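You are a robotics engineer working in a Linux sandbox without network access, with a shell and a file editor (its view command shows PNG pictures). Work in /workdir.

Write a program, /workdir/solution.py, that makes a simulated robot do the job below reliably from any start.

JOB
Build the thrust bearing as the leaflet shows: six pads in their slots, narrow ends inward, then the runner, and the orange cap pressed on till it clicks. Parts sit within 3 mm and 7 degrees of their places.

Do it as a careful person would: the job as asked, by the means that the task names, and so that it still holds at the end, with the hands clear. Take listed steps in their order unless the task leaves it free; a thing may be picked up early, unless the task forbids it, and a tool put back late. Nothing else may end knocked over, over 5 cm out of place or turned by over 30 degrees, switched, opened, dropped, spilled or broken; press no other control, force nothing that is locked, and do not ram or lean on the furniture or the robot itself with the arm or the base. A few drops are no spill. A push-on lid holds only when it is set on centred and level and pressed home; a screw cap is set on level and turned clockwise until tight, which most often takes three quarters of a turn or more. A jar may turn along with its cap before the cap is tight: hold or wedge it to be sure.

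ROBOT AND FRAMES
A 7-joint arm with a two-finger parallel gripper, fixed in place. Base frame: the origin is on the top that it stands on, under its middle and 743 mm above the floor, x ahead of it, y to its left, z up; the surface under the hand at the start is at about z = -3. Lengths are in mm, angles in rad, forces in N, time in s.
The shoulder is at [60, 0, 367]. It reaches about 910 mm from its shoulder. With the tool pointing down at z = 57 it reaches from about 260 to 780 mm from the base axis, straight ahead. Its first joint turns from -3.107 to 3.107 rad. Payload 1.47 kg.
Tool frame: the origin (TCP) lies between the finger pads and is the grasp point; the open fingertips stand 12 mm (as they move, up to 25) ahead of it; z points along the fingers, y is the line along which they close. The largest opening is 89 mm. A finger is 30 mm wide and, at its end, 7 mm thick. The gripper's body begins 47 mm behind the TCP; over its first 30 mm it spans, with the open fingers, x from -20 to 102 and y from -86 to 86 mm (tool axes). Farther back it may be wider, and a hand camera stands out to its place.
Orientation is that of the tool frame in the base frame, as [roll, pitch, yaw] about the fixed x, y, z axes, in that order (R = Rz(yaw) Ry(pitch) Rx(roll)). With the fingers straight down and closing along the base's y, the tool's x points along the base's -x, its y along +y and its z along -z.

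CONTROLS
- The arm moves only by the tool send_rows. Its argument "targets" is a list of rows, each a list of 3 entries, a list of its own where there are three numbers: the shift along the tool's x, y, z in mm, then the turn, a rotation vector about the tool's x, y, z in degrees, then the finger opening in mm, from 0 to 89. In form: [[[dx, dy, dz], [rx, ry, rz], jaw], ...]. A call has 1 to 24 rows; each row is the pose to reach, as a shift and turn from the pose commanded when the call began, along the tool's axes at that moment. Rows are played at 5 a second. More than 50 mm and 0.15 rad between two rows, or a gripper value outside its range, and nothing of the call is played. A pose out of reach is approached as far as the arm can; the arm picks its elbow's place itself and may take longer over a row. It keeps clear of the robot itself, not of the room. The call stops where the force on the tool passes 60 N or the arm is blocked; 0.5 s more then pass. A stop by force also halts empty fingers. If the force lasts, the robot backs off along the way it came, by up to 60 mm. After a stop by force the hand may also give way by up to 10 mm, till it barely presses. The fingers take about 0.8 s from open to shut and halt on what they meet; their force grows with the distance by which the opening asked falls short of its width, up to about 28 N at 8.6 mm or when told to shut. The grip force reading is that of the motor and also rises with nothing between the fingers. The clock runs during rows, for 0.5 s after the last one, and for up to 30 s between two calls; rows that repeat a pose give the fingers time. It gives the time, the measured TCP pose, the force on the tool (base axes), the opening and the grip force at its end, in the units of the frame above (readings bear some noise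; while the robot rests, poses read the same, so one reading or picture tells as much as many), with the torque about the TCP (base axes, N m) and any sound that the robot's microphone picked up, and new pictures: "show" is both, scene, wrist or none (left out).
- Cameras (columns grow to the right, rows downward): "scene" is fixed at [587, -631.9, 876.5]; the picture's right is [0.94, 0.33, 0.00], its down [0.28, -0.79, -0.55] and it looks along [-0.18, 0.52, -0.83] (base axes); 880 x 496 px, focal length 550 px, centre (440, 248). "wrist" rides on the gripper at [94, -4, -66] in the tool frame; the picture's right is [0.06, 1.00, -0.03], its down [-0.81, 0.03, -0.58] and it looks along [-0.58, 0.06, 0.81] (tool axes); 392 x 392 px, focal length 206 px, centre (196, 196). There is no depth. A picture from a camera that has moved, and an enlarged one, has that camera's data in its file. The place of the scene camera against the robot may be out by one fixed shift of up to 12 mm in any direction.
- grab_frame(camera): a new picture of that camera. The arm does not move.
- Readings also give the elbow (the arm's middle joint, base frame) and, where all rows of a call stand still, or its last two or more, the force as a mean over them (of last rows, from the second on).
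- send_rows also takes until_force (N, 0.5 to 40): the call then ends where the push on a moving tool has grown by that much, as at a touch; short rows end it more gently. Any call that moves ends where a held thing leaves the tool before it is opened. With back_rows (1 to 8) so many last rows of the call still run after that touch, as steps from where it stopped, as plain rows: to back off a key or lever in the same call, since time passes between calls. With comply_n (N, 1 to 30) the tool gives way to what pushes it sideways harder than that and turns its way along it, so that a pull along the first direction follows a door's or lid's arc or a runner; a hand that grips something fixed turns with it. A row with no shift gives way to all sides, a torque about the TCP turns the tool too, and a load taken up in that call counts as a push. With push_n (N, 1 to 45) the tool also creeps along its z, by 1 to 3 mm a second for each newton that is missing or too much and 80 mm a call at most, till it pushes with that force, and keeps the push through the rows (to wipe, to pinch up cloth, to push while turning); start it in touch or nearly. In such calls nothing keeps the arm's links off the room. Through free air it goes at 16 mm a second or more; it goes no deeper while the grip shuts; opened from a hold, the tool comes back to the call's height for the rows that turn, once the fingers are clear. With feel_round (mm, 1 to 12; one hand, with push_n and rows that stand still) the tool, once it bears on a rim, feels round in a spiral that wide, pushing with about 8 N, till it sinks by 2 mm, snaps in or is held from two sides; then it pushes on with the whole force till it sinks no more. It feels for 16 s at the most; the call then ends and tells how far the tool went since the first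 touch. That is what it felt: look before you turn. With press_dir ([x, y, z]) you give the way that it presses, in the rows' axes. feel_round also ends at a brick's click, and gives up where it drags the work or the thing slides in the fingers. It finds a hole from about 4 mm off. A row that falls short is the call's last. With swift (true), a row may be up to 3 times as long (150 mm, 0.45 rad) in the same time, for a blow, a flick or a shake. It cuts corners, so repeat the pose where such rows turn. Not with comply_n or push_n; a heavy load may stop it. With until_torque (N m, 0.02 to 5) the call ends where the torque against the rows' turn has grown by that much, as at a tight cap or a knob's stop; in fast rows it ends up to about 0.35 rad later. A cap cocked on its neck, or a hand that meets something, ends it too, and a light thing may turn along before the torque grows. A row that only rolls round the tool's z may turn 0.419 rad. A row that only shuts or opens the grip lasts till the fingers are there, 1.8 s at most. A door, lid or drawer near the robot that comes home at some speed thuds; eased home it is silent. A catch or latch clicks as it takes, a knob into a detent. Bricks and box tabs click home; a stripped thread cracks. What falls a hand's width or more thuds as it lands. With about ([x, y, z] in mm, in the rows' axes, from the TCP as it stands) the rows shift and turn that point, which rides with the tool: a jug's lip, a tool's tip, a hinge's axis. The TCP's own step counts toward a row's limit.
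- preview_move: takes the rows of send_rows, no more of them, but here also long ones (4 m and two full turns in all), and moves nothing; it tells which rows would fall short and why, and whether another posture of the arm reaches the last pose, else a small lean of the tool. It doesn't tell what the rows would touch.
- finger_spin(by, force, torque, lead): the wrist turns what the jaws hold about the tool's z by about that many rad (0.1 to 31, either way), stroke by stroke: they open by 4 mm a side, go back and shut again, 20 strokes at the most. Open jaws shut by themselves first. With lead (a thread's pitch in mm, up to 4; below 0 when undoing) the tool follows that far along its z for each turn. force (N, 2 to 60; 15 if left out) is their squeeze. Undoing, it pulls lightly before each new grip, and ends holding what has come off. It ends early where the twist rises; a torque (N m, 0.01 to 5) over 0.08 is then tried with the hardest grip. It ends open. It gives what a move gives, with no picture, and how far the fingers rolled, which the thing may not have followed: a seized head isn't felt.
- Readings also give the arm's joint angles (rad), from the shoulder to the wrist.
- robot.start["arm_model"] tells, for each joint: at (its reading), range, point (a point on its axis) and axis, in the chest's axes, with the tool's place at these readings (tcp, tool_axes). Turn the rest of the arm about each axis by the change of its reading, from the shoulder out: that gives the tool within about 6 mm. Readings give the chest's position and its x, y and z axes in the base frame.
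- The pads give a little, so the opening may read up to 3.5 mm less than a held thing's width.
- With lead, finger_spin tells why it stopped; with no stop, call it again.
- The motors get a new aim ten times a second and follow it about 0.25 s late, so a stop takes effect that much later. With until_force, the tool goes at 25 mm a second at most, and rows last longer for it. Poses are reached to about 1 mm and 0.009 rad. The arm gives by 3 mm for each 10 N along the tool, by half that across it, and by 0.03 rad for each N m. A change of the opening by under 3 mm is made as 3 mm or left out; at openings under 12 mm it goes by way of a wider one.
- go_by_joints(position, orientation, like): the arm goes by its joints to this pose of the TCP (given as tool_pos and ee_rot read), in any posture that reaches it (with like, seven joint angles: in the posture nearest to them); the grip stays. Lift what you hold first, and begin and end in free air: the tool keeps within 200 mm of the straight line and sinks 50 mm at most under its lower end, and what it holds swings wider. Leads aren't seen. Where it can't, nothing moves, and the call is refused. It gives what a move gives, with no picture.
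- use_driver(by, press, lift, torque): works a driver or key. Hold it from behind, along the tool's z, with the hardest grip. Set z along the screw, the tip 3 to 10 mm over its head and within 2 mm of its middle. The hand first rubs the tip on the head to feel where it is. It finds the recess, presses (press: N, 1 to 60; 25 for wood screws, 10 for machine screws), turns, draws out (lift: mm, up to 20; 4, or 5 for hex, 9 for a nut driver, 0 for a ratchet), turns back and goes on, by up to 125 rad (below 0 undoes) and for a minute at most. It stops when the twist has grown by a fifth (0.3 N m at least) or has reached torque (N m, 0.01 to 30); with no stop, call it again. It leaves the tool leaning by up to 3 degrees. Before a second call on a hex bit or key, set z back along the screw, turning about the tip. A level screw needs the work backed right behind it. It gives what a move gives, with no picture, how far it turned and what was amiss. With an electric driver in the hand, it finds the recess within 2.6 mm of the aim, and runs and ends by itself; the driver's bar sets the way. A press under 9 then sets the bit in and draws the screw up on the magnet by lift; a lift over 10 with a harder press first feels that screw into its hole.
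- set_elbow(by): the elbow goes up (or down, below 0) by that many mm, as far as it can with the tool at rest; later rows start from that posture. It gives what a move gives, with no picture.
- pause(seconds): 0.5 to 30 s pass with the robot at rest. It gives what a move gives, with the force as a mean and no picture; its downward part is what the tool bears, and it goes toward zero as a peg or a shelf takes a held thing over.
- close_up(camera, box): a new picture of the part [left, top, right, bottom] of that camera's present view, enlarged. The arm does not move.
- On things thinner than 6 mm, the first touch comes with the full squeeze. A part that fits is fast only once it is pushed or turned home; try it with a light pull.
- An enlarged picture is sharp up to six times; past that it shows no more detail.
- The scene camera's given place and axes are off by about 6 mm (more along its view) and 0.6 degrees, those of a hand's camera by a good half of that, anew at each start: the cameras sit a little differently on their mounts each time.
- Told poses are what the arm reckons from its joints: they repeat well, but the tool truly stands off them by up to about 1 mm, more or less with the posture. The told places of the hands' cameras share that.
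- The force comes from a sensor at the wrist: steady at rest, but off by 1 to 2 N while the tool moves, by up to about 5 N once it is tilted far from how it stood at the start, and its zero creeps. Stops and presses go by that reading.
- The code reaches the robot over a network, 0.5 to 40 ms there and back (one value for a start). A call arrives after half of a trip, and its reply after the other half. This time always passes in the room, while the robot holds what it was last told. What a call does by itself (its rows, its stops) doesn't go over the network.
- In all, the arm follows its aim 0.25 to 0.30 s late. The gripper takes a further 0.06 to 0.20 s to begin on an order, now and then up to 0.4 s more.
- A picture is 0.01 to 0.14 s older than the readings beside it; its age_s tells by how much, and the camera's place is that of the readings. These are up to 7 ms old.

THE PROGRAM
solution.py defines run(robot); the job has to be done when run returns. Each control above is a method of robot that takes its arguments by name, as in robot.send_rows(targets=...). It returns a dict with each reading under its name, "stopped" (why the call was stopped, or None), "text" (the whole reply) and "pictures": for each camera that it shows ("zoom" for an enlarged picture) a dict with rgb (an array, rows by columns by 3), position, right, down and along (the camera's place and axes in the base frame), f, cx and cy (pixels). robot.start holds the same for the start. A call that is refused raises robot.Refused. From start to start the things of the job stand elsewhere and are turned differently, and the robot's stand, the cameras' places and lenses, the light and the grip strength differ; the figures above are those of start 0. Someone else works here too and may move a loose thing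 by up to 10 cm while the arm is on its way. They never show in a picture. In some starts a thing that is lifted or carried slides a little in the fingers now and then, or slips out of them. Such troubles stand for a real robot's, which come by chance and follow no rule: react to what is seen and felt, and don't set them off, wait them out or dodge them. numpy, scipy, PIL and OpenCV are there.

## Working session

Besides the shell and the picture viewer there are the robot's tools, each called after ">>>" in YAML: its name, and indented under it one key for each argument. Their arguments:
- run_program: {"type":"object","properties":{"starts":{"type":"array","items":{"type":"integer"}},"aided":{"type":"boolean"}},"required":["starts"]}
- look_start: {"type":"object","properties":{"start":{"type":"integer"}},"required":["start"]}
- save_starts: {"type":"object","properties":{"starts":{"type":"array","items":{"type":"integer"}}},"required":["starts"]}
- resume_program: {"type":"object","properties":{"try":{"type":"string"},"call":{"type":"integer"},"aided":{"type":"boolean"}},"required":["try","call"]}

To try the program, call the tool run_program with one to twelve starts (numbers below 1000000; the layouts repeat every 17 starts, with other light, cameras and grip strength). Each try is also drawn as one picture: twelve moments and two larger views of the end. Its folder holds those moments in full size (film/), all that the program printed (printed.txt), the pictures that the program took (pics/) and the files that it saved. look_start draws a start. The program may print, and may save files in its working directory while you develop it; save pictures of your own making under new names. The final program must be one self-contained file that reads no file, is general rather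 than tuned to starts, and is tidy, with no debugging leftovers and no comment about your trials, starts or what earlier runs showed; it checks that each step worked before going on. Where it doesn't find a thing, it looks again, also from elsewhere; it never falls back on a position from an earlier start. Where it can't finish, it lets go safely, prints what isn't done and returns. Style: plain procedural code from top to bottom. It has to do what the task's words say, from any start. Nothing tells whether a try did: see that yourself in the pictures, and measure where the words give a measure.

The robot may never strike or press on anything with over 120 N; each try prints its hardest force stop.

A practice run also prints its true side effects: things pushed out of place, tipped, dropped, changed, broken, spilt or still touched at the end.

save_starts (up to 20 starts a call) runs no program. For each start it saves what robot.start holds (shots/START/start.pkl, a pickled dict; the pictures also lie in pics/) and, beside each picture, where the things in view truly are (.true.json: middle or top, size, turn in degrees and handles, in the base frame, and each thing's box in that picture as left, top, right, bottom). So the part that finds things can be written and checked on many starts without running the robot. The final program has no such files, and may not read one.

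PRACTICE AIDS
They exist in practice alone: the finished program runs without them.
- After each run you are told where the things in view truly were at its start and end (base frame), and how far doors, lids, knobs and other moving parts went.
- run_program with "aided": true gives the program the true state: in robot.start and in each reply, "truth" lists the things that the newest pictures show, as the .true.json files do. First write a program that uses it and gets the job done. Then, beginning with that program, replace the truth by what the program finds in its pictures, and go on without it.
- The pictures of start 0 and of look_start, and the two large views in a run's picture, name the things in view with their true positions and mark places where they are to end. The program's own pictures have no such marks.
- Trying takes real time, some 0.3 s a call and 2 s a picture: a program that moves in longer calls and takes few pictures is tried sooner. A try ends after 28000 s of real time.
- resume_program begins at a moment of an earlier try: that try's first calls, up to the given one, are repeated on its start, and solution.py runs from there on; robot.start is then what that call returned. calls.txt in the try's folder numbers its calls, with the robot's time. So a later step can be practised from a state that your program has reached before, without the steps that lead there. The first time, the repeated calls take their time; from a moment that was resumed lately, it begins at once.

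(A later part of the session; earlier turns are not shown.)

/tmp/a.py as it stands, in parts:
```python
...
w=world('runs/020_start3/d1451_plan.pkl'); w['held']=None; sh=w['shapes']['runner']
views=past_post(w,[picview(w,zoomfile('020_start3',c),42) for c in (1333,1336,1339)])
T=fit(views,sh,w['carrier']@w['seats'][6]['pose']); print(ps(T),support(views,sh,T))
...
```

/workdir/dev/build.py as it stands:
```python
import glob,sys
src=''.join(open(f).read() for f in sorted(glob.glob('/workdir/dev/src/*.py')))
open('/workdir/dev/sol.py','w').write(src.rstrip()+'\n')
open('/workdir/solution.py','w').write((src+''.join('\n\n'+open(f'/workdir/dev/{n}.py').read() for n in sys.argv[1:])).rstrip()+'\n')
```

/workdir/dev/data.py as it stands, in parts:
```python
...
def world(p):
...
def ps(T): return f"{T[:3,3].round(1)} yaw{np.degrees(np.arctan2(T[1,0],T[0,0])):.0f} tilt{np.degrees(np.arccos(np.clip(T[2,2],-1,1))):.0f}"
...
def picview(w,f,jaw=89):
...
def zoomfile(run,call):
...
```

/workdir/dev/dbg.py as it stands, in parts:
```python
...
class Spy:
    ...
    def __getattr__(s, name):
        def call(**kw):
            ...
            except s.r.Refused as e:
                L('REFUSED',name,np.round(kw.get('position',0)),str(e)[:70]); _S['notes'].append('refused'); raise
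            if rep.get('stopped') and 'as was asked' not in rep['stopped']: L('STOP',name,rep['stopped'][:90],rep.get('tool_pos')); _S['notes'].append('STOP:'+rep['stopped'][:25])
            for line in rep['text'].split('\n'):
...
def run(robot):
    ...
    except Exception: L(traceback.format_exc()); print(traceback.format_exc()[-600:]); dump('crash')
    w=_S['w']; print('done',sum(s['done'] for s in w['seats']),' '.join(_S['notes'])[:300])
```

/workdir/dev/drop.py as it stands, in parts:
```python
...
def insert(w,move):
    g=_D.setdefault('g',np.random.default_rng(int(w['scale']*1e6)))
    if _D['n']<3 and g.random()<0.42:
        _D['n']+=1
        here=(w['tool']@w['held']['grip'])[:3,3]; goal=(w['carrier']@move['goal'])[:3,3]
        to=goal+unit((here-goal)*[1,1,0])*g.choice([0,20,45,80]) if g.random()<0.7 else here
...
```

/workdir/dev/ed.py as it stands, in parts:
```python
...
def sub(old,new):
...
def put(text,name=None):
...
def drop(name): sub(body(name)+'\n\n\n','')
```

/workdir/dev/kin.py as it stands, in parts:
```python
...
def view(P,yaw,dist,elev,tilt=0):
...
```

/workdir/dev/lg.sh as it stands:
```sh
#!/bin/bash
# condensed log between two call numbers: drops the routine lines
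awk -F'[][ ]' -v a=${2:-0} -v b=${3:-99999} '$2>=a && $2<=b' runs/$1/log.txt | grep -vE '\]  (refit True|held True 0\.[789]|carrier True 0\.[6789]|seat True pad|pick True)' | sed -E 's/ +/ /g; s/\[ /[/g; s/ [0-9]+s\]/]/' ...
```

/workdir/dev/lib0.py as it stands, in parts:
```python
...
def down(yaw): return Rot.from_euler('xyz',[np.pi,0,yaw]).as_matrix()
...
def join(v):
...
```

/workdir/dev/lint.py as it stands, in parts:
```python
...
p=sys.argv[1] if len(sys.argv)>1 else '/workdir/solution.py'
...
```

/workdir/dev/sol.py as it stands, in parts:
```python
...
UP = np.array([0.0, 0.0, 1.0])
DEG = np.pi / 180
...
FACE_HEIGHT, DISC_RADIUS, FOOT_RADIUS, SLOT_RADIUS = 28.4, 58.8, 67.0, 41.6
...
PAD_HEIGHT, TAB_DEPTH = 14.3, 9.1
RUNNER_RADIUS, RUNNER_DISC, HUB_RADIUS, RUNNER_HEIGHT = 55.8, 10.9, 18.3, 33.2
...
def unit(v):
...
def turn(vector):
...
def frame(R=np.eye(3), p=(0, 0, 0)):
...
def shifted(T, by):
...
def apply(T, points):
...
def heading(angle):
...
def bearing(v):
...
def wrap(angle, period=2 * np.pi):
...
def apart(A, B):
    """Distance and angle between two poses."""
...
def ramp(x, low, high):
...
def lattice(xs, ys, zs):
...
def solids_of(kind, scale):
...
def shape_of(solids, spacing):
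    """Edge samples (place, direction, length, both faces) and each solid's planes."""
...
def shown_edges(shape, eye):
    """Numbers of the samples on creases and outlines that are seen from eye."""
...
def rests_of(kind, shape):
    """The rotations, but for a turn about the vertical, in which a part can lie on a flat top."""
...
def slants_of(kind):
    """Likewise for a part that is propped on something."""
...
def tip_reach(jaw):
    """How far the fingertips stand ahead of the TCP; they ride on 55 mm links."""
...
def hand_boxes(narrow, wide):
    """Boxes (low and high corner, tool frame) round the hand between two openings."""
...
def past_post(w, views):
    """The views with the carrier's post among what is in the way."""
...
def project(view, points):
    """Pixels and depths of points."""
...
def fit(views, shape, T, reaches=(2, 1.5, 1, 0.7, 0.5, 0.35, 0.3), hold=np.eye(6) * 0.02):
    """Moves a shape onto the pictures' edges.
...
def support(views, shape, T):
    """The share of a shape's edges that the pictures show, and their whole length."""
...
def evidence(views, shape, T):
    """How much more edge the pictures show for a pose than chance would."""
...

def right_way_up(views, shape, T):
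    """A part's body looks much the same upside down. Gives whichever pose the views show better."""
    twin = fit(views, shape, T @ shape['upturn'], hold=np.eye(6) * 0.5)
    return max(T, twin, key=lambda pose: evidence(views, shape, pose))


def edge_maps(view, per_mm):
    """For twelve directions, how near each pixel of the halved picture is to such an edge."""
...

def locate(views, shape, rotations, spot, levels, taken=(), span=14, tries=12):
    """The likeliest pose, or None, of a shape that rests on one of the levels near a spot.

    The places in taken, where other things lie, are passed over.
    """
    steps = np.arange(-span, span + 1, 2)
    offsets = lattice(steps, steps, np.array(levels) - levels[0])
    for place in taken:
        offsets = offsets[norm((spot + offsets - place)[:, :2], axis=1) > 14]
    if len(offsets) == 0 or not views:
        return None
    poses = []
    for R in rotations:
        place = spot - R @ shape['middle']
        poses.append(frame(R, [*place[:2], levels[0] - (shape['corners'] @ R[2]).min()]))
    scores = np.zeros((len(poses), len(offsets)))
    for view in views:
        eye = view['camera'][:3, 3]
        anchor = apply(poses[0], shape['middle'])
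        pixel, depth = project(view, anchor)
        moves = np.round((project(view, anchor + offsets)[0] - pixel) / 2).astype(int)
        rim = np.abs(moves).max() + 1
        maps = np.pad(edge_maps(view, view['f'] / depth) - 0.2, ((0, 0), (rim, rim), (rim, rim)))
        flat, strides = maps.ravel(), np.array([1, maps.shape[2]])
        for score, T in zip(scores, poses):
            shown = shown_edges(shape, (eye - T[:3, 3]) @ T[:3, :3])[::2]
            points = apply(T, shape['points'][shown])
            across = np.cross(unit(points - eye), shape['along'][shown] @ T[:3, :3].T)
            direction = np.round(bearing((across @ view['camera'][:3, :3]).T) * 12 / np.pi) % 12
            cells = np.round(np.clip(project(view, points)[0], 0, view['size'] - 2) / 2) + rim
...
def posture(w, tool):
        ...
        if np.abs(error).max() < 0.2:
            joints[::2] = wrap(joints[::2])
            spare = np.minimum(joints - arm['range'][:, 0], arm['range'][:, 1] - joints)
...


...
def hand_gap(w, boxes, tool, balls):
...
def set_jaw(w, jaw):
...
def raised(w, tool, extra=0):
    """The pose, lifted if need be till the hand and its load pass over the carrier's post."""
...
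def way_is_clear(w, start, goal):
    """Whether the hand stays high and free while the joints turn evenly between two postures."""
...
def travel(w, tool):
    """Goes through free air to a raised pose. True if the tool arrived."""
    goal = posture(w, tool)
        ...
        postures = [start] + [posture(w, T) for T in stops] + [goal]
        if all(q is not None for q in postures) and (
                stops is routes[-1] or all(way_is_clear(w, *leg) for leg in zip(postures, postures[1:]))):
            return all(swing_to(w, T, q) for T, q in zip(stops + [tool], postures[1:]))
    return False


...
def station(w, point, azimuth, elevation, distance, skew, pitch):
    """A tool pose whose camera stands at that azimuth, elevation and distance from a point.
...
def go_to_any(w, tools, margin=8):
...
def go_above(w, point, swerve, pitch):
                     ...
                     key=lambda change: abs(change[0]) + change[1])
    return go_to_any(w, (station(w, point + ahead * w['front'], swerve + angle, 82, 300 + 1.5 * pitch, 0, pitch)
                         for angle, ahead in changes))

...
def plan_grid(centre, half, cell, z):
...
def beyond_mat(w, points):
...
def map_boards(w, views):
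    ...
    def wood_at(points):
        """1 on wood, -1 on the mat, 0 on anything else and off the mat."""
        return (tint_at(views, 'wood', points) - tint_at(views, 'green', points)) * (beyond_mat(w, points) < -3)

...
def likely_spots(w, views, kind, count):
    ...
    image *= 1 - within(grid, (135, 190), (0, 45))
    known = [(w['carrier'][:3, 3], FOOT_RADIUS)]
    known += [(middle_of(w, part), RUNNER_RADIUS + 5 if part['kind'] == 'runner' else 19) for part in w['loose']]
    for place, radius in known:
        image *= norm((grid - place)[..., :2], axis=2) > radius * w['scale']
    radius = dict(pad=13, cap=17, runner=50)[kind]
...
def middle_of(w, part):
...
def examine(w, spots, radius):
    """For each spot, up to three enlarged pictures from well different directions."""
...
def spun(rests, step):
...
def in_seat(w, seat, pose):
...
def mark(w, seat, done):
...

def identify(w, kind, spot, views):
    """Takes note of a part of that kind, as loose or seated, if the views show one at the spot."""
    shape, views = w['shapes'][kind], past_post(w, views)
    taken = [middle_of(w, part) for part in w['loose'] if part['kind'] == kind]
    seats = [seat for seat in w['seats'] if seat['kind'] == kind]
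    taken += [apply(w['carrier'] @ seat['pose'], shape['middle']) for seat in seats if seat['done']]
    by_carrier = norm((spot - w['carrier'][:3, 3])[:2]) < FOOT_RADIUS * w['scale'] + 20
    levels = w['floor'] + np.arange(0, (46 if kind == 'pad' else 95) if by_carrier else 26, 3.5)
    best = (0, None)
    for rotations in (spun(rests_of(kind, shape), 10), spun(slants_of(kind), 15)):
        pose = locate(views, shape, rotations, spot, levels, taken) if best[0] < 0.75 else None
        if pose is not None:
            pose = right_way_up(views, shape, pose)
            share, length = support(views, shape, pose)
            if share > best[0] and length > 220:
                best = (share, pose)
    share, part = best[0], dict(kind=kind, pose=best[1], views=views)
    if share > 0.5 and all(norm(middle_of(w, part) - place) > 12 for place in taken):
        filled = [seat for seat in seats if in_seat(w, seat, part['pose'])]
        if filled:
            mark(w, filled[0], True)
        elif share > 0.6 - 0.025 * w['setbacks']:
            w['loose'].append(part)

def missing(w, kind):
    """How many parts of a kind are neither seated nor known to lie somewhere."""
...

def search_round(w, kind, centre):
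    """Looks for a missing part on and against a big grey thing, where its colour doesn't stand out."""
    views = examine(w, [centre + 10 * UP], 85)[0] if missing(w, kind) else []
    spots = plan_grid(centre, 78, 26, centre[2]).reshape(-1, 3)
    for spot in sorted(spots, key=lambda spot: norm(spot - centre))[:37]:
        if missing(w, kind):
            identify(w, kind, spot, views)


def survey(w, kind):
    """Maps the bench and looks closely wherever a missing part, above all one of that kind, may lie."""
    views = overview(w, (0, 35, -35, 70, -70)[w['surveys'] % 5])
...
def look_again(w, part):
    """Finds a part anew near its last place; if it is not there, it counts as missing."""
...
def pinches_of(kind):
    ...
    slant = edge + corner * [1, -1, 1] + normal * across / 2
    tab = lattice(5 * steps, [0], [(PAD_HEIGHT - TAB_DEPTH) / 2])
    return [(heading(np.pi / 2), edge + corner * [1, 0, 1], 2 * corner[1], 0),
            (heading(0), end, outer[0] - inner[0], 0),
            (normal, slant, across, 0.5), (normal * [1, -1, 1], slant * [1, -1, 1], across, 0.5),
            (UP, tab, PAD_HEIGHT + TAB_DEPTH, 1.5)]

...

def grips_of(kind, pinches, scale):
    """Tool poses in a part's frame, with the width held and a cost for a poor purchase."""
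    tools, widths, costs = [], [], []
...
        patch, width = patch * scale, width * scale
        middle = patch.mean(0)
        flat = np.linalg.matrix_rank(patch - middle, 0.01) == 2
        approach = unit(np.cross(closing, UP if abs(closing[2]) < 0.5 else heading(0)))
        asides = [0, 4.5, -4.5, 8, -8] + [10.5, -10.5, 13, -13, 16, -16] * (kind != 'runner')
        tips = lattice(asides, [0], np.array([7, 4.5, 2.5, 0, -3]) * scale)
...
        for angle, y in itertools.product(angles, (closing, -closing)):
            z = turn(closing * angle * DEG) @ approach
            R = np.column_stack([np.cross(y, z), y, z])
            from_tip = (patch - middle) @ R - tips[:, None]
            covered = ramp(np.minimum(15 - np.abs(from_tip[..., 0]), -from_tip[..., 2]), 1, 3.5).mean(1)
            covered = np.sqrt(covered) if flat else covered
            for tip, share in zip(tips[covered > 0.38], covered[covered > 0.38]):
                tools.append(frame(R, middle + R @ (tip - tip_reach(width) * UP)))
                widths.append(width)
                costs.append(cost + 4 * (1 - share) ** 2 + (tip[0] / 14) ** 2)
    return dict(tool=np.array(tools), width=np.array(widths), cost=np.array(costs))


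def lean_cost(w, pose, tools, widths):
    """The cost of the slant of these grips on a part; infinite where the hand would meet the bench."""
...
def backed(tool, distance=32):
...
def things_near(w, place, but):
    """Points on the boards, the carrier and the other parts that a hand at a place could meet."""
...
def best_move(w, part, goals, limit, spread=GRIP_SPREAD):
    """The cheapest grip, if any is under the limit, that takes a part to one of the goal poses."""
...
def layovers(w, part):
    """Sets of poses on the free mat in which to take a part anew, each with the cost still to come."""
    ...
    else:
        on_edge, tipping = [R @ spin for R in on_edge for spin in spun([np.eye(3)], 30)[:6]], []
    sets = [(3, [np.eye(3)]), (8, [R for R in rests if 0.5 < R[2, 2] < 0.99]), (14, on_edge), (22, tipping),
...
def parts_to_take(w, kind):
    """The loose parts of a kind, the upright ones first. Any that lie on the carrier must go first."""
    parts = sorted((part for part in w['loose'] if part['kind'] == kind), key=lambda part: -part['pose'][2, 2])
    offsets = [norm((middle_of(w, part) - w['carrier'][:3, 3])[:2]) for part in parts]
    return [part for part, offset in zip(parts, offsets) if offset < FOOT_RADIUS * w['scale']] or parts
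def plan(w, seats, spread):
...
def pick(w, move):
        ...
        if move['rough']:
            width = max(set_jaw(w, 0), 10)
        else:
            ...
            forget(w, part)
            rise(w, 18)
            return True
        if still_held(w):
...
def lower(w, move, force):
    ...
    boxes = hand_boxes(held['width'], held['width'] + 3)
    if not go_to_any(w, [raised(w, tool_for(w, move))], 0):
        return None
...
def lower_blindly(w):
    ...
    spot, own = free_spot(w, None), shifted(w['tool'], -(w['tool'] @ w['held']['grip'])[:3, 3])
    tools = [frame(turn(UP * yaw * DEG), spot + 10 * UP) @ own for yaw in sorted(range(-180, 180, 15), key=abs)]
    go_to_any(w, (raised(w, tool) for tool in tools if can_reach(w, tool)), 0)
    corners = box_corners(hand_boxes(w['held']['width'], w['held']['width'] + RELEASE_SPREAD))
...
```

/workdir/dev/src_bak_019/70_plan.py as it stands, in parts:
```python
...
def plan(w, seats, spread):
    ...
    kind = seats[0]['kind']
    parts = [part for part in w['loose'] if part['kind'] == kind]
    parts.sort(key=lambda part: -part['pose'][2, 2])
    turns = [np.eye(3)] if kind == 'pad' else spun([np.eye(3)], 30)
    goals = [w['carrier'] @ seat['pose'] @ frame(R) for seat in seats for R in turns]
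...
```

```bash
cd /workdir && export OMP_NUM_THREADS=1 OPENBLAS_NUM_THREADS=1 && sed -i "s/L('REFUSED'/_S['n']-=1; L('REFUSED'/" dev/dbg.py; c=$(awk '$2>1967 && $2<1980 && $4=="close_up" {printf "%s,",$1}' runs/020_start3/calls.txt); echo $c; sed -i "s/(1333,1336,1339)/($c)/" /tmp/a.py; python3 /tmp/a.py | tail -4; bash dev/lg.sh 020_start3 1200 1232 | head -8; bash dev/lg.sh 020_start0 100 260 | grep -B1 -A1 -E 'FAILED|TEXT' | head; bash dev/lg.sh 020_start23 100 230 | grep -B1 -A1 -E 'FAILED|TEXT'|head
```

```text
1318,1321,1324,
[517.9 -59.8  41.8] yaw22 tilt0 (np.float64(0.7729508399233259), np.float64(3582.0871546345916))
[31.1 34.6 38.1 41.6 45.1]
[515.9 -63.4   0.6] yaw-10 tilt1 (np.float64(0.288565902747259), np.float64(3692.6725989024144))
[526.8 -58.3  28.4] yaw180 tilt18 (np.float64(0.33629789316497555), np.float64(3359.928385553421))
[1213] find_carrier 3 0.7 [518.7 -59.9 26.1] yaw23 tilt0
[1222] identify runner True [744.0 -134.0] 3 [740.6 -129.4 6.7] yaw74 tilt0 up[-0.0 -0.0 1.0] 0.73 len4223 twin0.74 4s
[1228] REFUSED go_by_joints [68.0 -138.0 208.0] it found no way there; nothing moved
[1230] TEXT out of reach, approached as far as the arm can: row 3 (row 3: the arm would meet the robot's body; short by 8.0 mm and 0.035 rad)
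[1231] travel FAILED [67.9 -137.8 208.3] yaw-130 tilt142 [8.3 130.3 181.2] yaw132 tilt147
[1232] REFUSED go_by_joints [71.0 -138.0 196.0] it found no way there; nothing moved
[180] PLAN 8.0 pad [282.5 82.4 16.7] yaw-27 tilt0 up[-0.0 -0.0 1.0] w42 cost2.0 lean10/10 camx1.0 -> SEAT 7.7s
[192] travel FAILED [279.3 86.7 146.2] yaw132 tilt170 [292.4 77.8 145.8] yaw-28 tilt170
[192] DROP pad [285.0 81.0]
[193] TEXT heard: thud
[237] find_carrier 3 0.74 [437.5 -165.7 26.6] yaw12 tilt0
[122] PLAN 8.0 pad [575.1 -270.2 15.4] yaw82 tilt0 up[0.0 0.0 1.0] w42 cost1.0 lean0/0 camx1.0 -> SEAT 5.3s
[134] travel FAILED [568.5 -261.9 134.5] yaw128 tilt180 [576.9 -260.2 134.3] yaw82 tilt180
[134] DROP pad [575.0 -271.0]
```

```bash
cd /workdir && for s in 1 3 4 11 47; do echo "== $s"; bash dev/lg.sh 020_start$s | grep -A5 'RESCUE \[' | grep -vE 'glide short|find_carrier|search_round|^--|survey' | cut -c1-135; done | head -60; bash dev/lg.sh 020_start11 | grep -B3 -A3 'lower None' | tail -14
```

```text
== 1
[726] RESCUE [585.7 -517.3 4.9] yaw179 tilt90 w41 cost4.7 lean10 3s
[739] STOP send_rows stopped in row 4: the held thing left the tool; the commanded pose is now the measured one [590.3, -519.6, 54.4]
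[792] identify pad True [596.0 -520.0] 3 [595.6 -516.0 5.0] yaw174 tilt90 up[-1.0 -0.0 -0.0] 0.91 len649 twin0.69 1s
[792] RESCUE [595.6 -516.0 5.0] yaw174 tilt90 w40 cost4.8 lean15 4s
[803] STOP send_rows stopped in row 4: the held thing left the tool; the commanded pose is now the measured one [598.2, -516.6, 54.8]
[856] identify pad True [586.0 -552.0] 3 [588.6 -554.7 0.5] yaw141 tilt39 up[0.3 0.6 0.8] 0.85 len650 twin0.64 1s
[856] RESCUE [588.6 -554.7 0.5] yaw141 tilt39 w36 cost4.1 lean14 4s
[877] blind [309.4 -437.6 25.8] yaw120 tilt166 True
[889] identify pad True [312.0 -442.0] 3 [314.4 -442.3 5.6] yaw123 tilt90 up[0.4 0.9 0.0] 0.88 len656 twin0.69 1s
[889] PLAN 8.0 pad [314.4 -442.3 5.6] yaw123 tilt90 up[0.4 0.9 0.0] w28 cost3.5 lean28/50 camx0.0 -> [310.0 -442.0 0.3] yaw150 tilt25 0
[914] lower -0.2 d[-0.2 0.4 -0.2] r[0.4 -0.2 0.1] [-0.6, 0.3, 0.0] True
[928] identify pad True [311.0 -441.0] 3 [310.6 -441.5 0.2] yaw150 tilt25 up[0.0 0.4 0.9] 0.90 len701 twin0.68 1s
== 3
[737] RESCUE [445.5 169.2 10.2] yaw126 tilt90 w46 cost4.3 lean0 2s
[748] STOP send_rows stopped in row 4: the held thing left the tool; the commanded pose is now the measured one [447.9, 176.9, 55.6]
[801] identify pad True [450.0 172.0] 3 [447.0 167.6 10.8] yaw-51 tilt90 up[-1.0 -0.0 -0.0] 0.91 len734 twin0.71 1s
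== 4
[510] RESCUE [593.7 -372.8 14.8] yaw-88 tilt90 w40 cost4.6 lean0 4s
[527] blind [546.0 -131.7 20.4] yaw-120 tilt180 True
[539] identify pad True [545.0 -136.0] 3 [544.3 -138.7 5.8] yaw166 tilt90 up[-1.0 0.0 0.0] 0.93 len678 twin0.77 1s
[539] PLAN 8.0 pad [544.3 -138.7 5.8] yaw166 tilt90 up[-1.0 0.0 0.0] w23 cost5.2 lean25/64 camx0.4 -> [544.0 -138.0 12.4] yaw96 tilt90 
[572] lower -0.3 d[1.0 -0.3 -0.3] r[0.1 -0.1 0.2] [2.9, -2.0, 3.1] True
[586] identify pad True [547.0 -138.0] 3 [544.1 -138.7 6.4] yaw96 tilt90 up[0.4 0.9 -0.0] 0.91 len597 twin0.71 1s
== 11
[707] RESCUE [402.5 14.3 10.7] yaw-179 tilt180 w35 cost4.6 lean0 3s
[724] blind [412.4 -320.7 25.4] yaw120 tilt179 True
[736] identify pad True [415.0 -323.0] 3 [411.1 -319.7 10.8] yaw-150 tilt180 up[0.0 -0.0 -1.0] 0.92 len720 twin0.76 1s
[736] PLAN 8.0 pad [411.1 -319.7 10.8] yaw-150 tilt180 up[0.0 -0.0 -1.0] w42 cost4.6 lean55/35 camx-0.6 -> [414.0 -322.0 10.8] yaw0 til
[763] lower -0.3 d[0.3 -0.9 -0.3] r[0.2 -0.0 0.0] [0.5, 0.1, 0.5] True
[777] identify pad True [412.0 -323.0] 3 [414.1 -322.1 11.0] yaw136 tilt90 up[1.0 -0.0 -0.0] 0.89 len650 twin0.69 1s
== 47
[231] blind [407.9 -337.5 24.1] yaw55 tilt122 False
[245] identify pad True [414.0 -322.0] 3 [413.3 -321.8 10.9] yaw29 tilt180 up[0.0 0.0 -1.0] 0.90 len723 twin0.74 1s
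[245] PLAN 8.0 pad [333.7 38.4 16.4] yaw139 tilt0 up[-0.0 0.0 1.0] w38 cost1.5 lean0/0 camx0.9 -> SEAT 20.9s
--
[625] lower -0.2 d[0.9 0.1 -0.2] r[0.2 -0.1 -0.2] [-1.0, -1.2, 0.7] True
[637] identify pad True [417.0 -321.0] 3 [415.3 -322.1 10.8] yaw103 tilt90 up[1.0 0.0 -0.0] 0.94 len665 twin0.75 1s
[637] PLAN 8.0 pad [415.3 -322.1 10.8] yaw103 tilt90 up[1.0 0.0 -0.0] w42 cost4.1 lean60/30 camx0.9 -> SEAT 0.6s
[651] lower None d[65.3 -210.2 89.4] r[-48.2 76.0 -3.7] [0.0, 0.4, 0.0] False
[652] lower None d[65.3 -210.2 89.1] r[-48.2 76.0 -3.7] [0.0, 0.3, 0.1] False
[653] lower None d[65.2 -210.0 89.8] r[-48.2 75.9 -3.6] [0.3, 0.2, 0.2] False
[654] lower None d[65.2 -210.0 89.7] r[-48.2 76.1 -3.7] [0.3, 0.4, 0.1] False
[668] lower 0.3 d[0.7 -0.6 0.3] r[0.1 -0.1 0.2] [-0.9, -0.4, 0.6] True
[680] identify pad True [415.0 -322.0] 3 [414.6 -323.0 6.1] yaw-150 tilt0 up[0.0 0.0 1.0] 0.94 len773 twin0.71 1s
[680] PLAN 8.0 pad [414.6 -323.0 6.1] yaw-150 tilt0 up[0.0 0.0 1.0] w42 cost1.2 lean0/0 camx1.0 -> SEAT 2.5s
```

```bash
cd /workdir && export OMP_NUM_THREADS=1 OPENBLAS_NUM_THREADS=1 && cat > /tmp/a.py <<'E'
import sys; sys.path.insert(0,'/workdir/dev')
from data import *
import sol; from sol import *
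for d in ('020_start1/d726','020_start3/d737','020_start4/d510'):
    w=world(f'runs/{d}_plan.pkl'); w['held']=None
    part=parts_to_take(w,'pad')[0]; print(ps(part['pose']),part['pose'][2,:3],w['scale'],w['floor'])
    G,W,C=w['grips']['pad'].values(); c=C+lean_cost(w,part['pose'],G,W); here=things_near(w,middle_of(w,part),part)
    for wd in np.unique(W):
        ks=np.flatnonzero((W==wd)&np.isfinite(c)); 
        gaps=[hand_gap(w,hand_boxes(wd,wd+4),part['pose']@G[k],here) for k in ks]
        print(round(wd),len(ks),len(ks) and (c[ks].min().round(1),round(max(gaps),1)))
    print(best_move(w,part,layovers(w,part)[-1][1],np.inf,4) is not None)
E
python3 /tmp/a.py
```

```text
[ 585.7 -517.3    4.9] yaw179 tilt90 [-1. -0. -0.] 0.9275047804425215 -7.885637972545894
22 700 (np.float64(1.5), np.float64(0.7))
26 0 0
35 0 0
39 0 0
False
[445.5 169.2  10.2] yaw126 tilt90 [-1.    0.01  0.01] 1.0552901542809676 -3.8970608728717515
25 752 (np.float64(1.5), np.float64(0.6))
30 0 0
40 0 0
44 0 0
False
[ 593.7 -372.8   14.8] yaw-88 tilt90 [-1. -0. -0.] 0.918296461365231 -6.900835437961767
21 962 (np.float64(1.5), np.float64(0.7))
26 0 0
35 666 (np.float64(0.8), np.float64(-2.3))
38 556 (np.float64(0.0), np.float64(-0.6))
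False
```

```bash
cd /workdir && export OMP_NUM_THREADS=1 OPENBLAS_NUM_THREADS=1 && cat > /tmp/e.py <<'E'
import sys; sys.path.insert(0,'/workdir/dev')
from ed import *
put('''
def right_way_up(views, shape, T):
    """A part's body looks much the same upside down. Gives that pose if the views show it better."""
    twin = fit(views, shape, T @ shape['upturn'], hold=np.eye(6) * 0.5)
    return twin if evidence(views, shape, twin) > evidence(views, shape, T) + 6 else T
''')
put('''
def overlay_scores(view, shape, poses, lifts, offsets):
    """How well a shape's edges lie on a picture's, for each pose, lift and level offset."""
    eye = view['camera'][:3, 3] - lifts.mean(0)
    anchors = apply(poses[0], shape['middle']) + lifts[:, None]
    pixels, depths = project(view, anchors)
    moves = np.round((project(view, anchors + offsets)[0] - pixels) / 2).astype(int)
    rim = np.abs(moves).max() + 1
    maps = np.pad(edge_maps(view, view['f'] / depths.mean()) - 0.2, ((0, 0), (rim, rim), (rim, rim)))
    flat, strides = maps.ravel(), np.array([1, maps.shape[2]])
    moves, scores = (moves @ strides)[:, None], []
    for T in poses:
        shown = shown_edges(shape, (eye - T[:3, 3]) @ T[:3, :3])[::2]
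        points = apply(T, shape['points'][shown])
        across = np.cross(unit(points - eye), shape['along'][shown] @ T[:3, :3].T)
        direction = np.round(bearing((across @ view['camera'][:3, :3]).T) * 12 / np.pi) % 12
        cells = np.round(np.clip(project(view, points + lifts[:, None])[0], 0, view['size'] - 2) / 2) + rim
        index = (direction * maps[0].size + cells @ strides).astype(int)
        weight = (shape['length'][shown] * norm(across, axis=1)).astype(np.float32)
        scores.append(weight @ flat[index[..., None] + moves])
    return np.array(scores)


def locate(views, shape, rotations, spot, levels, taken=(), span=14, tries=12):
    """The likeliest pose, or None, of a shape that rests on one of the levels near a spot.

    The places in taken, where other things lie, are passed over.
    """
    steps = np.arange(-span, span + 1, 2)
    lifts, offsets = lattice([0], [0], levels), lattice(steps, steps, [0])
    for place in taken:
        offsets = offsets[norm((spot + offsets - place)[:, :2], axis=1) > 8]
    if len(offsets) == 0 or not views:
        return None
    poses = [frame(R, [*(spot - R @ shape['middle'])[:2], -(shape['corners'] @ R[2]).min()])
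             for R in rotations]
    scores = sum(overlay_scores(view, shape, poses, lifts, offsets) for view in views).reshape(len(poses), -1)
    shifts, tried = (lifts[:, None] + offsets).reshape(-1, 3), []
    for k in np.argsort(-scores.max(1)):
        T = shifted(poses[k], shifts[scores[k].argmax()])
        if not any(far < 4 and off < 14 * DEG for far, off in (apart(T, old) for old in tried)):
            tried.append(T)
        if len(tried) == tries:
            break
    return max((fit(views, shape, T) for T in tried), key=lambda T: evidence(views, shape, T))
''','locate')
put('''
def locate(views, shape, rotations, spot, levels, taken=(), span=14, tries=12):
    """The likeliest pose, or None, of a shape that rests on one of the levels near a spot.

    The places in taken, where other things lie, are passed over.
    """
    if not views:
        return None
    steps = np.arange(-span, span + 1, 2)
    lifts, offsets = lattice([0], [0], levels), lattice(steps, steps, [0])
    shifts = (lifts[:, None] + offsets).reshape(-1, 3)
    poses = [frame(R, [*(spot - R @ shape['middle'])[:2], -(shape['corners'] @ R[2]).min()])
             for R in rotations]
    scores = sum(overlay_scores(view, shape, poses, lifts, offsets) for view in views).reshape(len(poses), -1)
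    middles = np.array([apply(T, shape['middle']) for T in poses])[:, None] + shifts
    for place in taken:
        if norm((place - spot)[:2]) < 40:
            scores[norm(middles - place, axis=2) < 13] = -np.inf
    tried = []
    for k in np.argsort(-scores.max(1)):
        T = shifted(poses[k], shifts[scores[k].argmax()])
        if not any(far < 4 and off < 14 * DEG for far, off in (apart(T, old) for old in tried)):
            tried.append(T)
        if len(tried) == tries:
            break
    found = [fit(views, shape, T) for T in tried]
    found = [T for T in found if all(norm(apply(T, shape['middle']) - place) > 11 for place in taken)]
    return max(found, key=lambda T: evidence(views, shape, T), default=None)
''')
put('''
def identify(w, kind, spot, views):
    """Takes note of a part of that kind, as loose or seated, if the views show one at the spot."""
    shape, views = w['shapes'][kind], past_post(w, views)
    seats = [seat for seat in w['seats'] if seat['kind'] == kind]
    taken = [middle_of(w, part) for part in w['loose'] if part['kind'] == kind]
    taken += [apply(w['carrier'] @ seat['pose'], shape['middle']) for seat in seats if seat['done']]
    by_carrier = norm((spot - w['carrier'][:3, 3])[:2]) < FOOT_RADIUS * w['scale'] + 20
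    levels = w['floor'] + np.arange(0, (48 if kind == 'pad' else 95) if by_carrier else 26, 3.5)
    share, pose = 0, None
    for rotations in (spun(rests_of(kind, shape), 10), spun(slants_of(kind), 15)):
        guess = locate(views, shape, rotations, spot, levels, taken) if share < 0.7 else None
        if guess is not None:
            guess = right_way_up(views, shape, guess)
            shown, length = support(views, shape, guess)
            if shown > share and length > 200:
                share, pose = shown, guess
    filled = [seat for seat in seats if share > 0.5 and in_seat(w, seat, pose)]
    if filled:
        mark(w, filled[0], True)
    elif share > 0.6 - 0.025 * w['setbacks']:
        w['loose'].append(dict(kind=kind, pose=pose, views=views))
''')
put('''
def search_round(w, kind, centre):
    """Looks for a missing part on and against a big grey thing, where its colour doesn't stand out."""
    views = examine(w, [centre + 10 * UP], 85)[0] if missing(w, kind) else []
    spots, known = plan_grid(centre, 78, 26, centre[2]).reshape(-1, 3), len(w['loose'])
    for spot in sorted(spots, key=lambda spot: norm(spot - centre))[:37]:
        if missing(w, kind):
            identify(w, kind, spot, views)
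    for part in w['loose'][known:]:
        look_again(w, part)
''')
sub("joints[::2] = wrap(joints[::2])","joints[2::2] = wrap(joints[2::2])")
sub('''        if all(q is not None for q in postures) and (
                stops is routes[-1] or all(way_is_clear(w, *leg) for leg in zip(postures, postures[1:]))):
''','''        legs = list(zip(postures, postures[1:]))[stops is routes[-1]:]
        if all(q is not None for q in postures) and all(way_is_clear(w, *leg) for leg in legs):
''')
sub('''    """Goes through free air to a raised pose. True if the tool arrived."""''',
    '''    """Goes through free air to a raised pose, if need be by way of the rest. True if the tool arrived."""''')
sub('''    if not go_to_any(w, [raised(w, tool_for(w, move))], 0):''','''    if not go_to_any(w, [raised(w, backed(tool_for(w, move), back)) for back in (0, 32)], 0):''')

sub('''    tab = lattice(5 * steps, [0], [(PAD_HEIGHT - TAB_DEPTH) / 2])
''','''    tab = lattice(5 * steps, [0], [(PAD_HEIGHT - TAB_DEPTH) / 2])
    faces = [lattice(x + 3 * steps, y + 5 * steps, [PAD_HEIGHT / 2]) for x, y in ((-11, 0), (4, 11), (4, -11))]
''')
sub('''            (UP, tab, PAD_HEIGHT + TAB_DEPTH, 1.5)]''','''            (UP, tab, PAD_HEIGHT + TAB_DEPTH, 1.5), *[(UP, face, PAD_HEIGHT, 1) for face in faces],
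            (heading(np.pi / 2), lattice(6 * steps, [0], 1.5 * steps - 5), 6.0, 2)]''')
put('''
def grips_of(kind, pinches, scale):
    """Tool poses in a part's frame, with the width held and a cost for a poor purchase."""
    outline = shape_of(solids_of(kind, scale), 2)['points']
    asides = [0, 4.5, -4.5, 8, -8] + [10.5, -10.5, 13, -13, 16, -16] * (kind != 'runner')
    tips = lattice(asides, [0], np.array([7, 4.5, 2.5, 0, -3]) * scale)
    angles = range(60, 121, 5) if kind == 'runner' else range(0, 360, 5)
    tools, widths, costs = [], [], []
    for closing, patch, width, cost in pinches:
        patch, width = patch * scale, width * scale
        middle = patch.mean(0)
        flat = np.linalg.matrix_rank(patch - middle, 0.01) == 2
        jutting = outline[np.abs((outline - middle) @ closing) > width / 2 + 0.5]
        approach = unit(np.cross(closing, UP if abs(closing[2]) < 0.5 else heading(0)))
        for angle, y in itertools.product(angles, (closing, -closing)):
            z = turn(closing * angle * DEG) @ approach
            R = np.column_stack([np.cross(y, z), y, z])
            covered = ramp(under_finger((patch - middle) @ R, tips), 1, 3.5).mean(1) ** (0.5 if flat else 1)
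            usable = (covered > 0.38) & (under_finger((jutting - middle) @ R, tips) < -1.2).all(1)
            for tip, share in zip(tips[usable], covered[usable]):
                tools.append(frame(R, middle + R @ (tip - tip_reach(width) * UP)))
                widths.append(width)
                costs.append(cost + 4 * (1 - share) ** 2 + (tip[0] / 14) ** 2)
    return dict(tool=np.array(tools), width=np.array(widths), cost=np.array(costs))
''')
sub('''def grips_of(kind, pinches, scale):''','''def under_finger(points, tips):
    """For each place of the fingertip, how far inside the finger's outline each point lies (tool axes)."""
    from_tip = points - tips[:, None]
    return np.minimum(15 - np.abs(from_tip[..., 0]), -from_tip[..., 2])


def grips_of(kind, pinches, scale):''')
sub("width = max(set_jaw(w, 0), 10)","width = max(set_jaw(w, 0), 5)")
E
python3 /tmp/e.py && python3 dev/build.py && python3 dev/lint.py; cat > /tmp/a.py <<'E'
import sys; sys.path.insert(0,'/workdir/dev')
from data import *
import sol; from sol import *
import time
w=world('runs/020_start3/d1451_plan.pkl'); w['held']=None; sh=w['shapes']['runner']
for k,g in w['grips'].items(): print(k,[(round(a),int(b),g['cost'][g['width']==a].min().round(1).item()) for a,b in zip(*np.unique(g['width'],return_counts=True))])
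views=[picview(w,zoomfile('020_start3',c),42) for c in (1318,1321,1324)]
t=time.time(); identify(w,'runner',w['carrier'][:3,3],views); print(w['seats'][6]['done'],time.time()-t)
w=world('runs/020_start11/d203_plan.pkl'); w['held']=None; sh=w['shapes']['pad']; p=w['loose'].pop()
t=time.time(); identify(w,'pad',np.array([410,-108,20.]),p['views']); print(ps(w['loose'][-1]['pose']),support(w['loose'][-1]['views'],sh,w['loose'][-1]['pose']),time.time()-t)
t=time.time(); identify(w,'pad',np.array([460,-50,20.]),p['views']); print(time.time()-t)
for d in ('020_start1/d726','020_start3/d737','020_start4/d510','020_start11/d707'):
    w=world(f'runs/{d}_plan.pkl'); w['held']=None; t=time.time(); m=plan(w,next_seats(w),8)
    print(m and (round(m['width']),round(m['cost'],1),m['goal'][2,:3]),time.time()-t)
E
python3 /tmp/a.py; python3 dev/t4.py
```

```text
unused: []
long lines: [771, 1012, 1040, 1227, 1394, 1584]
pad [(6, 164, 2.2), (15, 3020, 1.1), (25, 3520, 1.5), (30, 6464, 0.0), (40, 6864, 0.5), (44, 3432, 0.0)]
runner [(39, 4752, 0.4)]
cap [(30, 40608, 0.0)]
True 1.604802131652832
[435.2 -97.9  37.3] yaw140 tilt90 (np.float64(0.8276798470699572), np.float64(615.8365941057202)) 0.9862813949584961
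5.074040412902832
None 2.0433695316314697
(15, np.float64(2.5), array([-0.71,  0.  ,  0.7 ])) 0.1643810272216797
(13, np.float64(2.6), array([-0.71,  0.  ,  0.7 ])) 0.2759554386138916
(6, np.float64(3.8), array([-0.,  0., -1.])) 1.9948515892028809
{'pad': 22484, 'runner': 4560, 'cap': 40128}
pad [0.25 0.57 0.78] S/w27/c4.2/1s S/w27/c4.2/1s S/w27/c4.2/1s S/w27/c4.2/1s S/w27/c4.2/1s 0/w27/c1.2/3s
pad [0.   0.42 0.91] S/w36/c3.0/2s S/w36/c3.0/2s S/w36/c3.0/2s S/w36/c3.0/2s S/w36/c3.0/2s S/w36/c3.0/2s
pad [0.4  0.92 0.  ] 39/w14/c2.8/0s 39/w14/c2.8/0s 39/w14/c2.8/0s 39/w14/c2.8/0s 39/w14/c2.8/0s 39/w14/c2.8/0s
pad [1. 0. 0.] 0/w39/c2.8/2s 0/w39/c2.9/2s 0/w39/c2.9/3s 0/w39/c2.9/3s 0/w39/c2.9/3s 0/w39/c2.9/3s
pad [0.7  0.   0.71] S/w39/c3.5/2s S/w39/c3.5/2s S/w36/c3.6/3s S/w36/c3.6/3s S/w39/c3.5/2s S/w36/c3.6/3s
pad [0. 0. 1.] S/w36/c1.5/2s S/w36/c1.5/2s S/w36/c1.5/2s S/w36/c1.7/3s S/w36/c1.5/2s S/w36/c1.5/2s
pad [-0.71  0.    0.7 ] 0/w39/c2.7/2s 0/w39/c2.7/3s 0/w39/c2.7/3s 0/w39/c3.1/3s 0/w39/c2.7/3s 0/w39/c2.7/3s
pad [-1.  0.  0.] 46/w14/c2.5/0s 46/w14/c2.5/0s 46/w14/c2.5/0s 46/w14/c2.5/0s 46/w14/c2.5/0s 46/w14/c2.5/0s
pad [-0.  0. -1.] 90/w39/c4.6/0s 90/w39/c4.6/0s 90/w39/c7.6/0s 90/w39/c7.6/0s 90/w39/c4.6/0s 90/w39/c7.6/0s
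cap [0. 0. 1.] S/w27/c0.9/0s S/w27/c0.9/0s S/w27/c0.9/0s S/w27/c0.9/0s S/w27/c0.9/0s S/w27/c0.9/0s
cap [-1.  0.  0.] S/w27/c3.1/0s S/w27/c3.0/0s S/w27/c3.0/0s S/w27/c3.0/0s S/w27/c3.4/0s S/w27/c3.0/0s
cap [-0.  0. -1.] 90/w27/c9.2/0s 90/w27/c9.2/0s 180/w27/c0.6/4s 180/w27/c0.6/4s 90/w27/c9.2/0s 90/w27/c9.2/0s
```

```bash
cd /workdir && export OMP_NUM_THREADS=1 OPENBLAS_NUM_THREADS=1 && cat > /tmp/e.py <<'E'
import sys; sys.path.insert(0,'/workdir/dev')
from ed import *
sub("spun([np.eye(3)], 30)[:6]]","spun([np.eye(3)], 30)]")
sub("            rise(w, 18)\n","            rise(w, 0 if part['kind'] == 'runner' else 18)\n")
sub('''    return go_to_any(w, (station(w, point + ahead * w['front'], swerve + angle, 82, 300 + 1.5 * pitch, 0, pitch)
                         for angle, ahead in changes))''','''    distance = 300 + 1.5 * pitch
    return go_to_any(w, (station(w, point + ahead * w['front'], swerve + angle, 82, distance, 0, pitch)
                         for angle, ahead in changes))''')
sub('''        return (tint_at(views, 'wood', points) - tint_at(views, 'green', points)) * (beyond_mat(w, points) < -3)''',
'''        on_mat = beyond_mat(w, points) < -3
        return (tint_at(views, 'wood', points) - tint_at(views, 'green', points)) * on_mat''')
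sub('''    known = [(w['carrier'][:3, 3], FOOT_RADIUS)]
    known += [(middle_of(w, part), RUNNER_RADIUS + 5 if part['kind'] == 'runner' else 19) for part in w['loose']]
    for place, radius in known:
''','''    known = [(middle_of(w, part), 60 if part['kind'] == 'runner' else 19) for part in w['loose']]
    for place, radius in known + [(w['carrier'][:3, 3], FOOT_RADIUS)]:
''')
sub('''    faces = [lattice(x + 3 * steps, y + 5 * steps, [PAD_HEIGHT / 2]) for x, y in ((-11, 0), (4, 11), (4, -11))]
''','''    face = lattice(3 * steps, 5 * steps, [PAD_HEIGHT / 2])
''')
sub('''            (UP, tab, PAD_HEIGHT + TAB_DEPTH, 1.5), *[(UP, face, PAD_HEIGHT, 1) for face in faces],
''','''            *[(UP, face + [x, y, 0], PAD_HEIGHT, 1) for x, y in ((-11, 0), (4, 11), (4, -11))],
            (UP, tab, PAD_HEIGHT + TAB_DEPTH, 1.5),
''')
sub('''    parts = sorted((part for part in w['loose'] if part['kind'] == kind), key=lambda part: -part['pose'][2, 2])
''','''    parts = [part for part in w['loose'] if part['kind'] == kind]
    parts.sort(key=lambda part: -part['pose'][2, 2])
''')
sub('''    tools = [frame(turn(UP * yaw * DEG), spot + 10 * UP) @ own for yaw in sorted(range(-180, 180, 15), key=abs)]
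''','''    yaws = sorted(np.arange(-180, 180, 15) * DEG, key=abs)
    tools = [frame(turn(UP * yaw), spot + 10 * UP) @ own for yaw in yaws]
''')
s=open('/workdir/dev/drop.py').read()
s=s.replace("""    if _D['n']<3 and g.random()<0.42:
        _D['n']+=1
""","""    k=w['held']['kind']
    if _D.get(k,0)<(2 if k=='pad' else 1) and g.random()<(0.3 if k=='pad' else 0.7):
        _D[k]=_D.get(k,0)+1
""")
open('/workdir/dev/drop.py','w').write(s)
s=open('/workdir/dev/dbg.py').read()
s=s.replace("' '.join(_S['notes'])[:300])","' '.join(f'{k}x{n}' for k,n in __import__('collections').Counter(_S['notes']).items()))").replace("'STOP:'+rep['stopped'][:25]","'slip' if 'left the tool' in rep['stopped'] else 'STOP:'+rep['stopped'][15:45]")
open('/workdir/dev/dbg.py','w').write(s)
E
python3 /tmp/e.py && python3 dev/build.py dbg drop && python3 dev/lint.py; rm -rf runs/00[2-9]_* runs/01[45678]_*/pics
```

```text
unused: ['empties']
unused local _ident {'r'}
unused local _twin {'b'}
long lines: []
```

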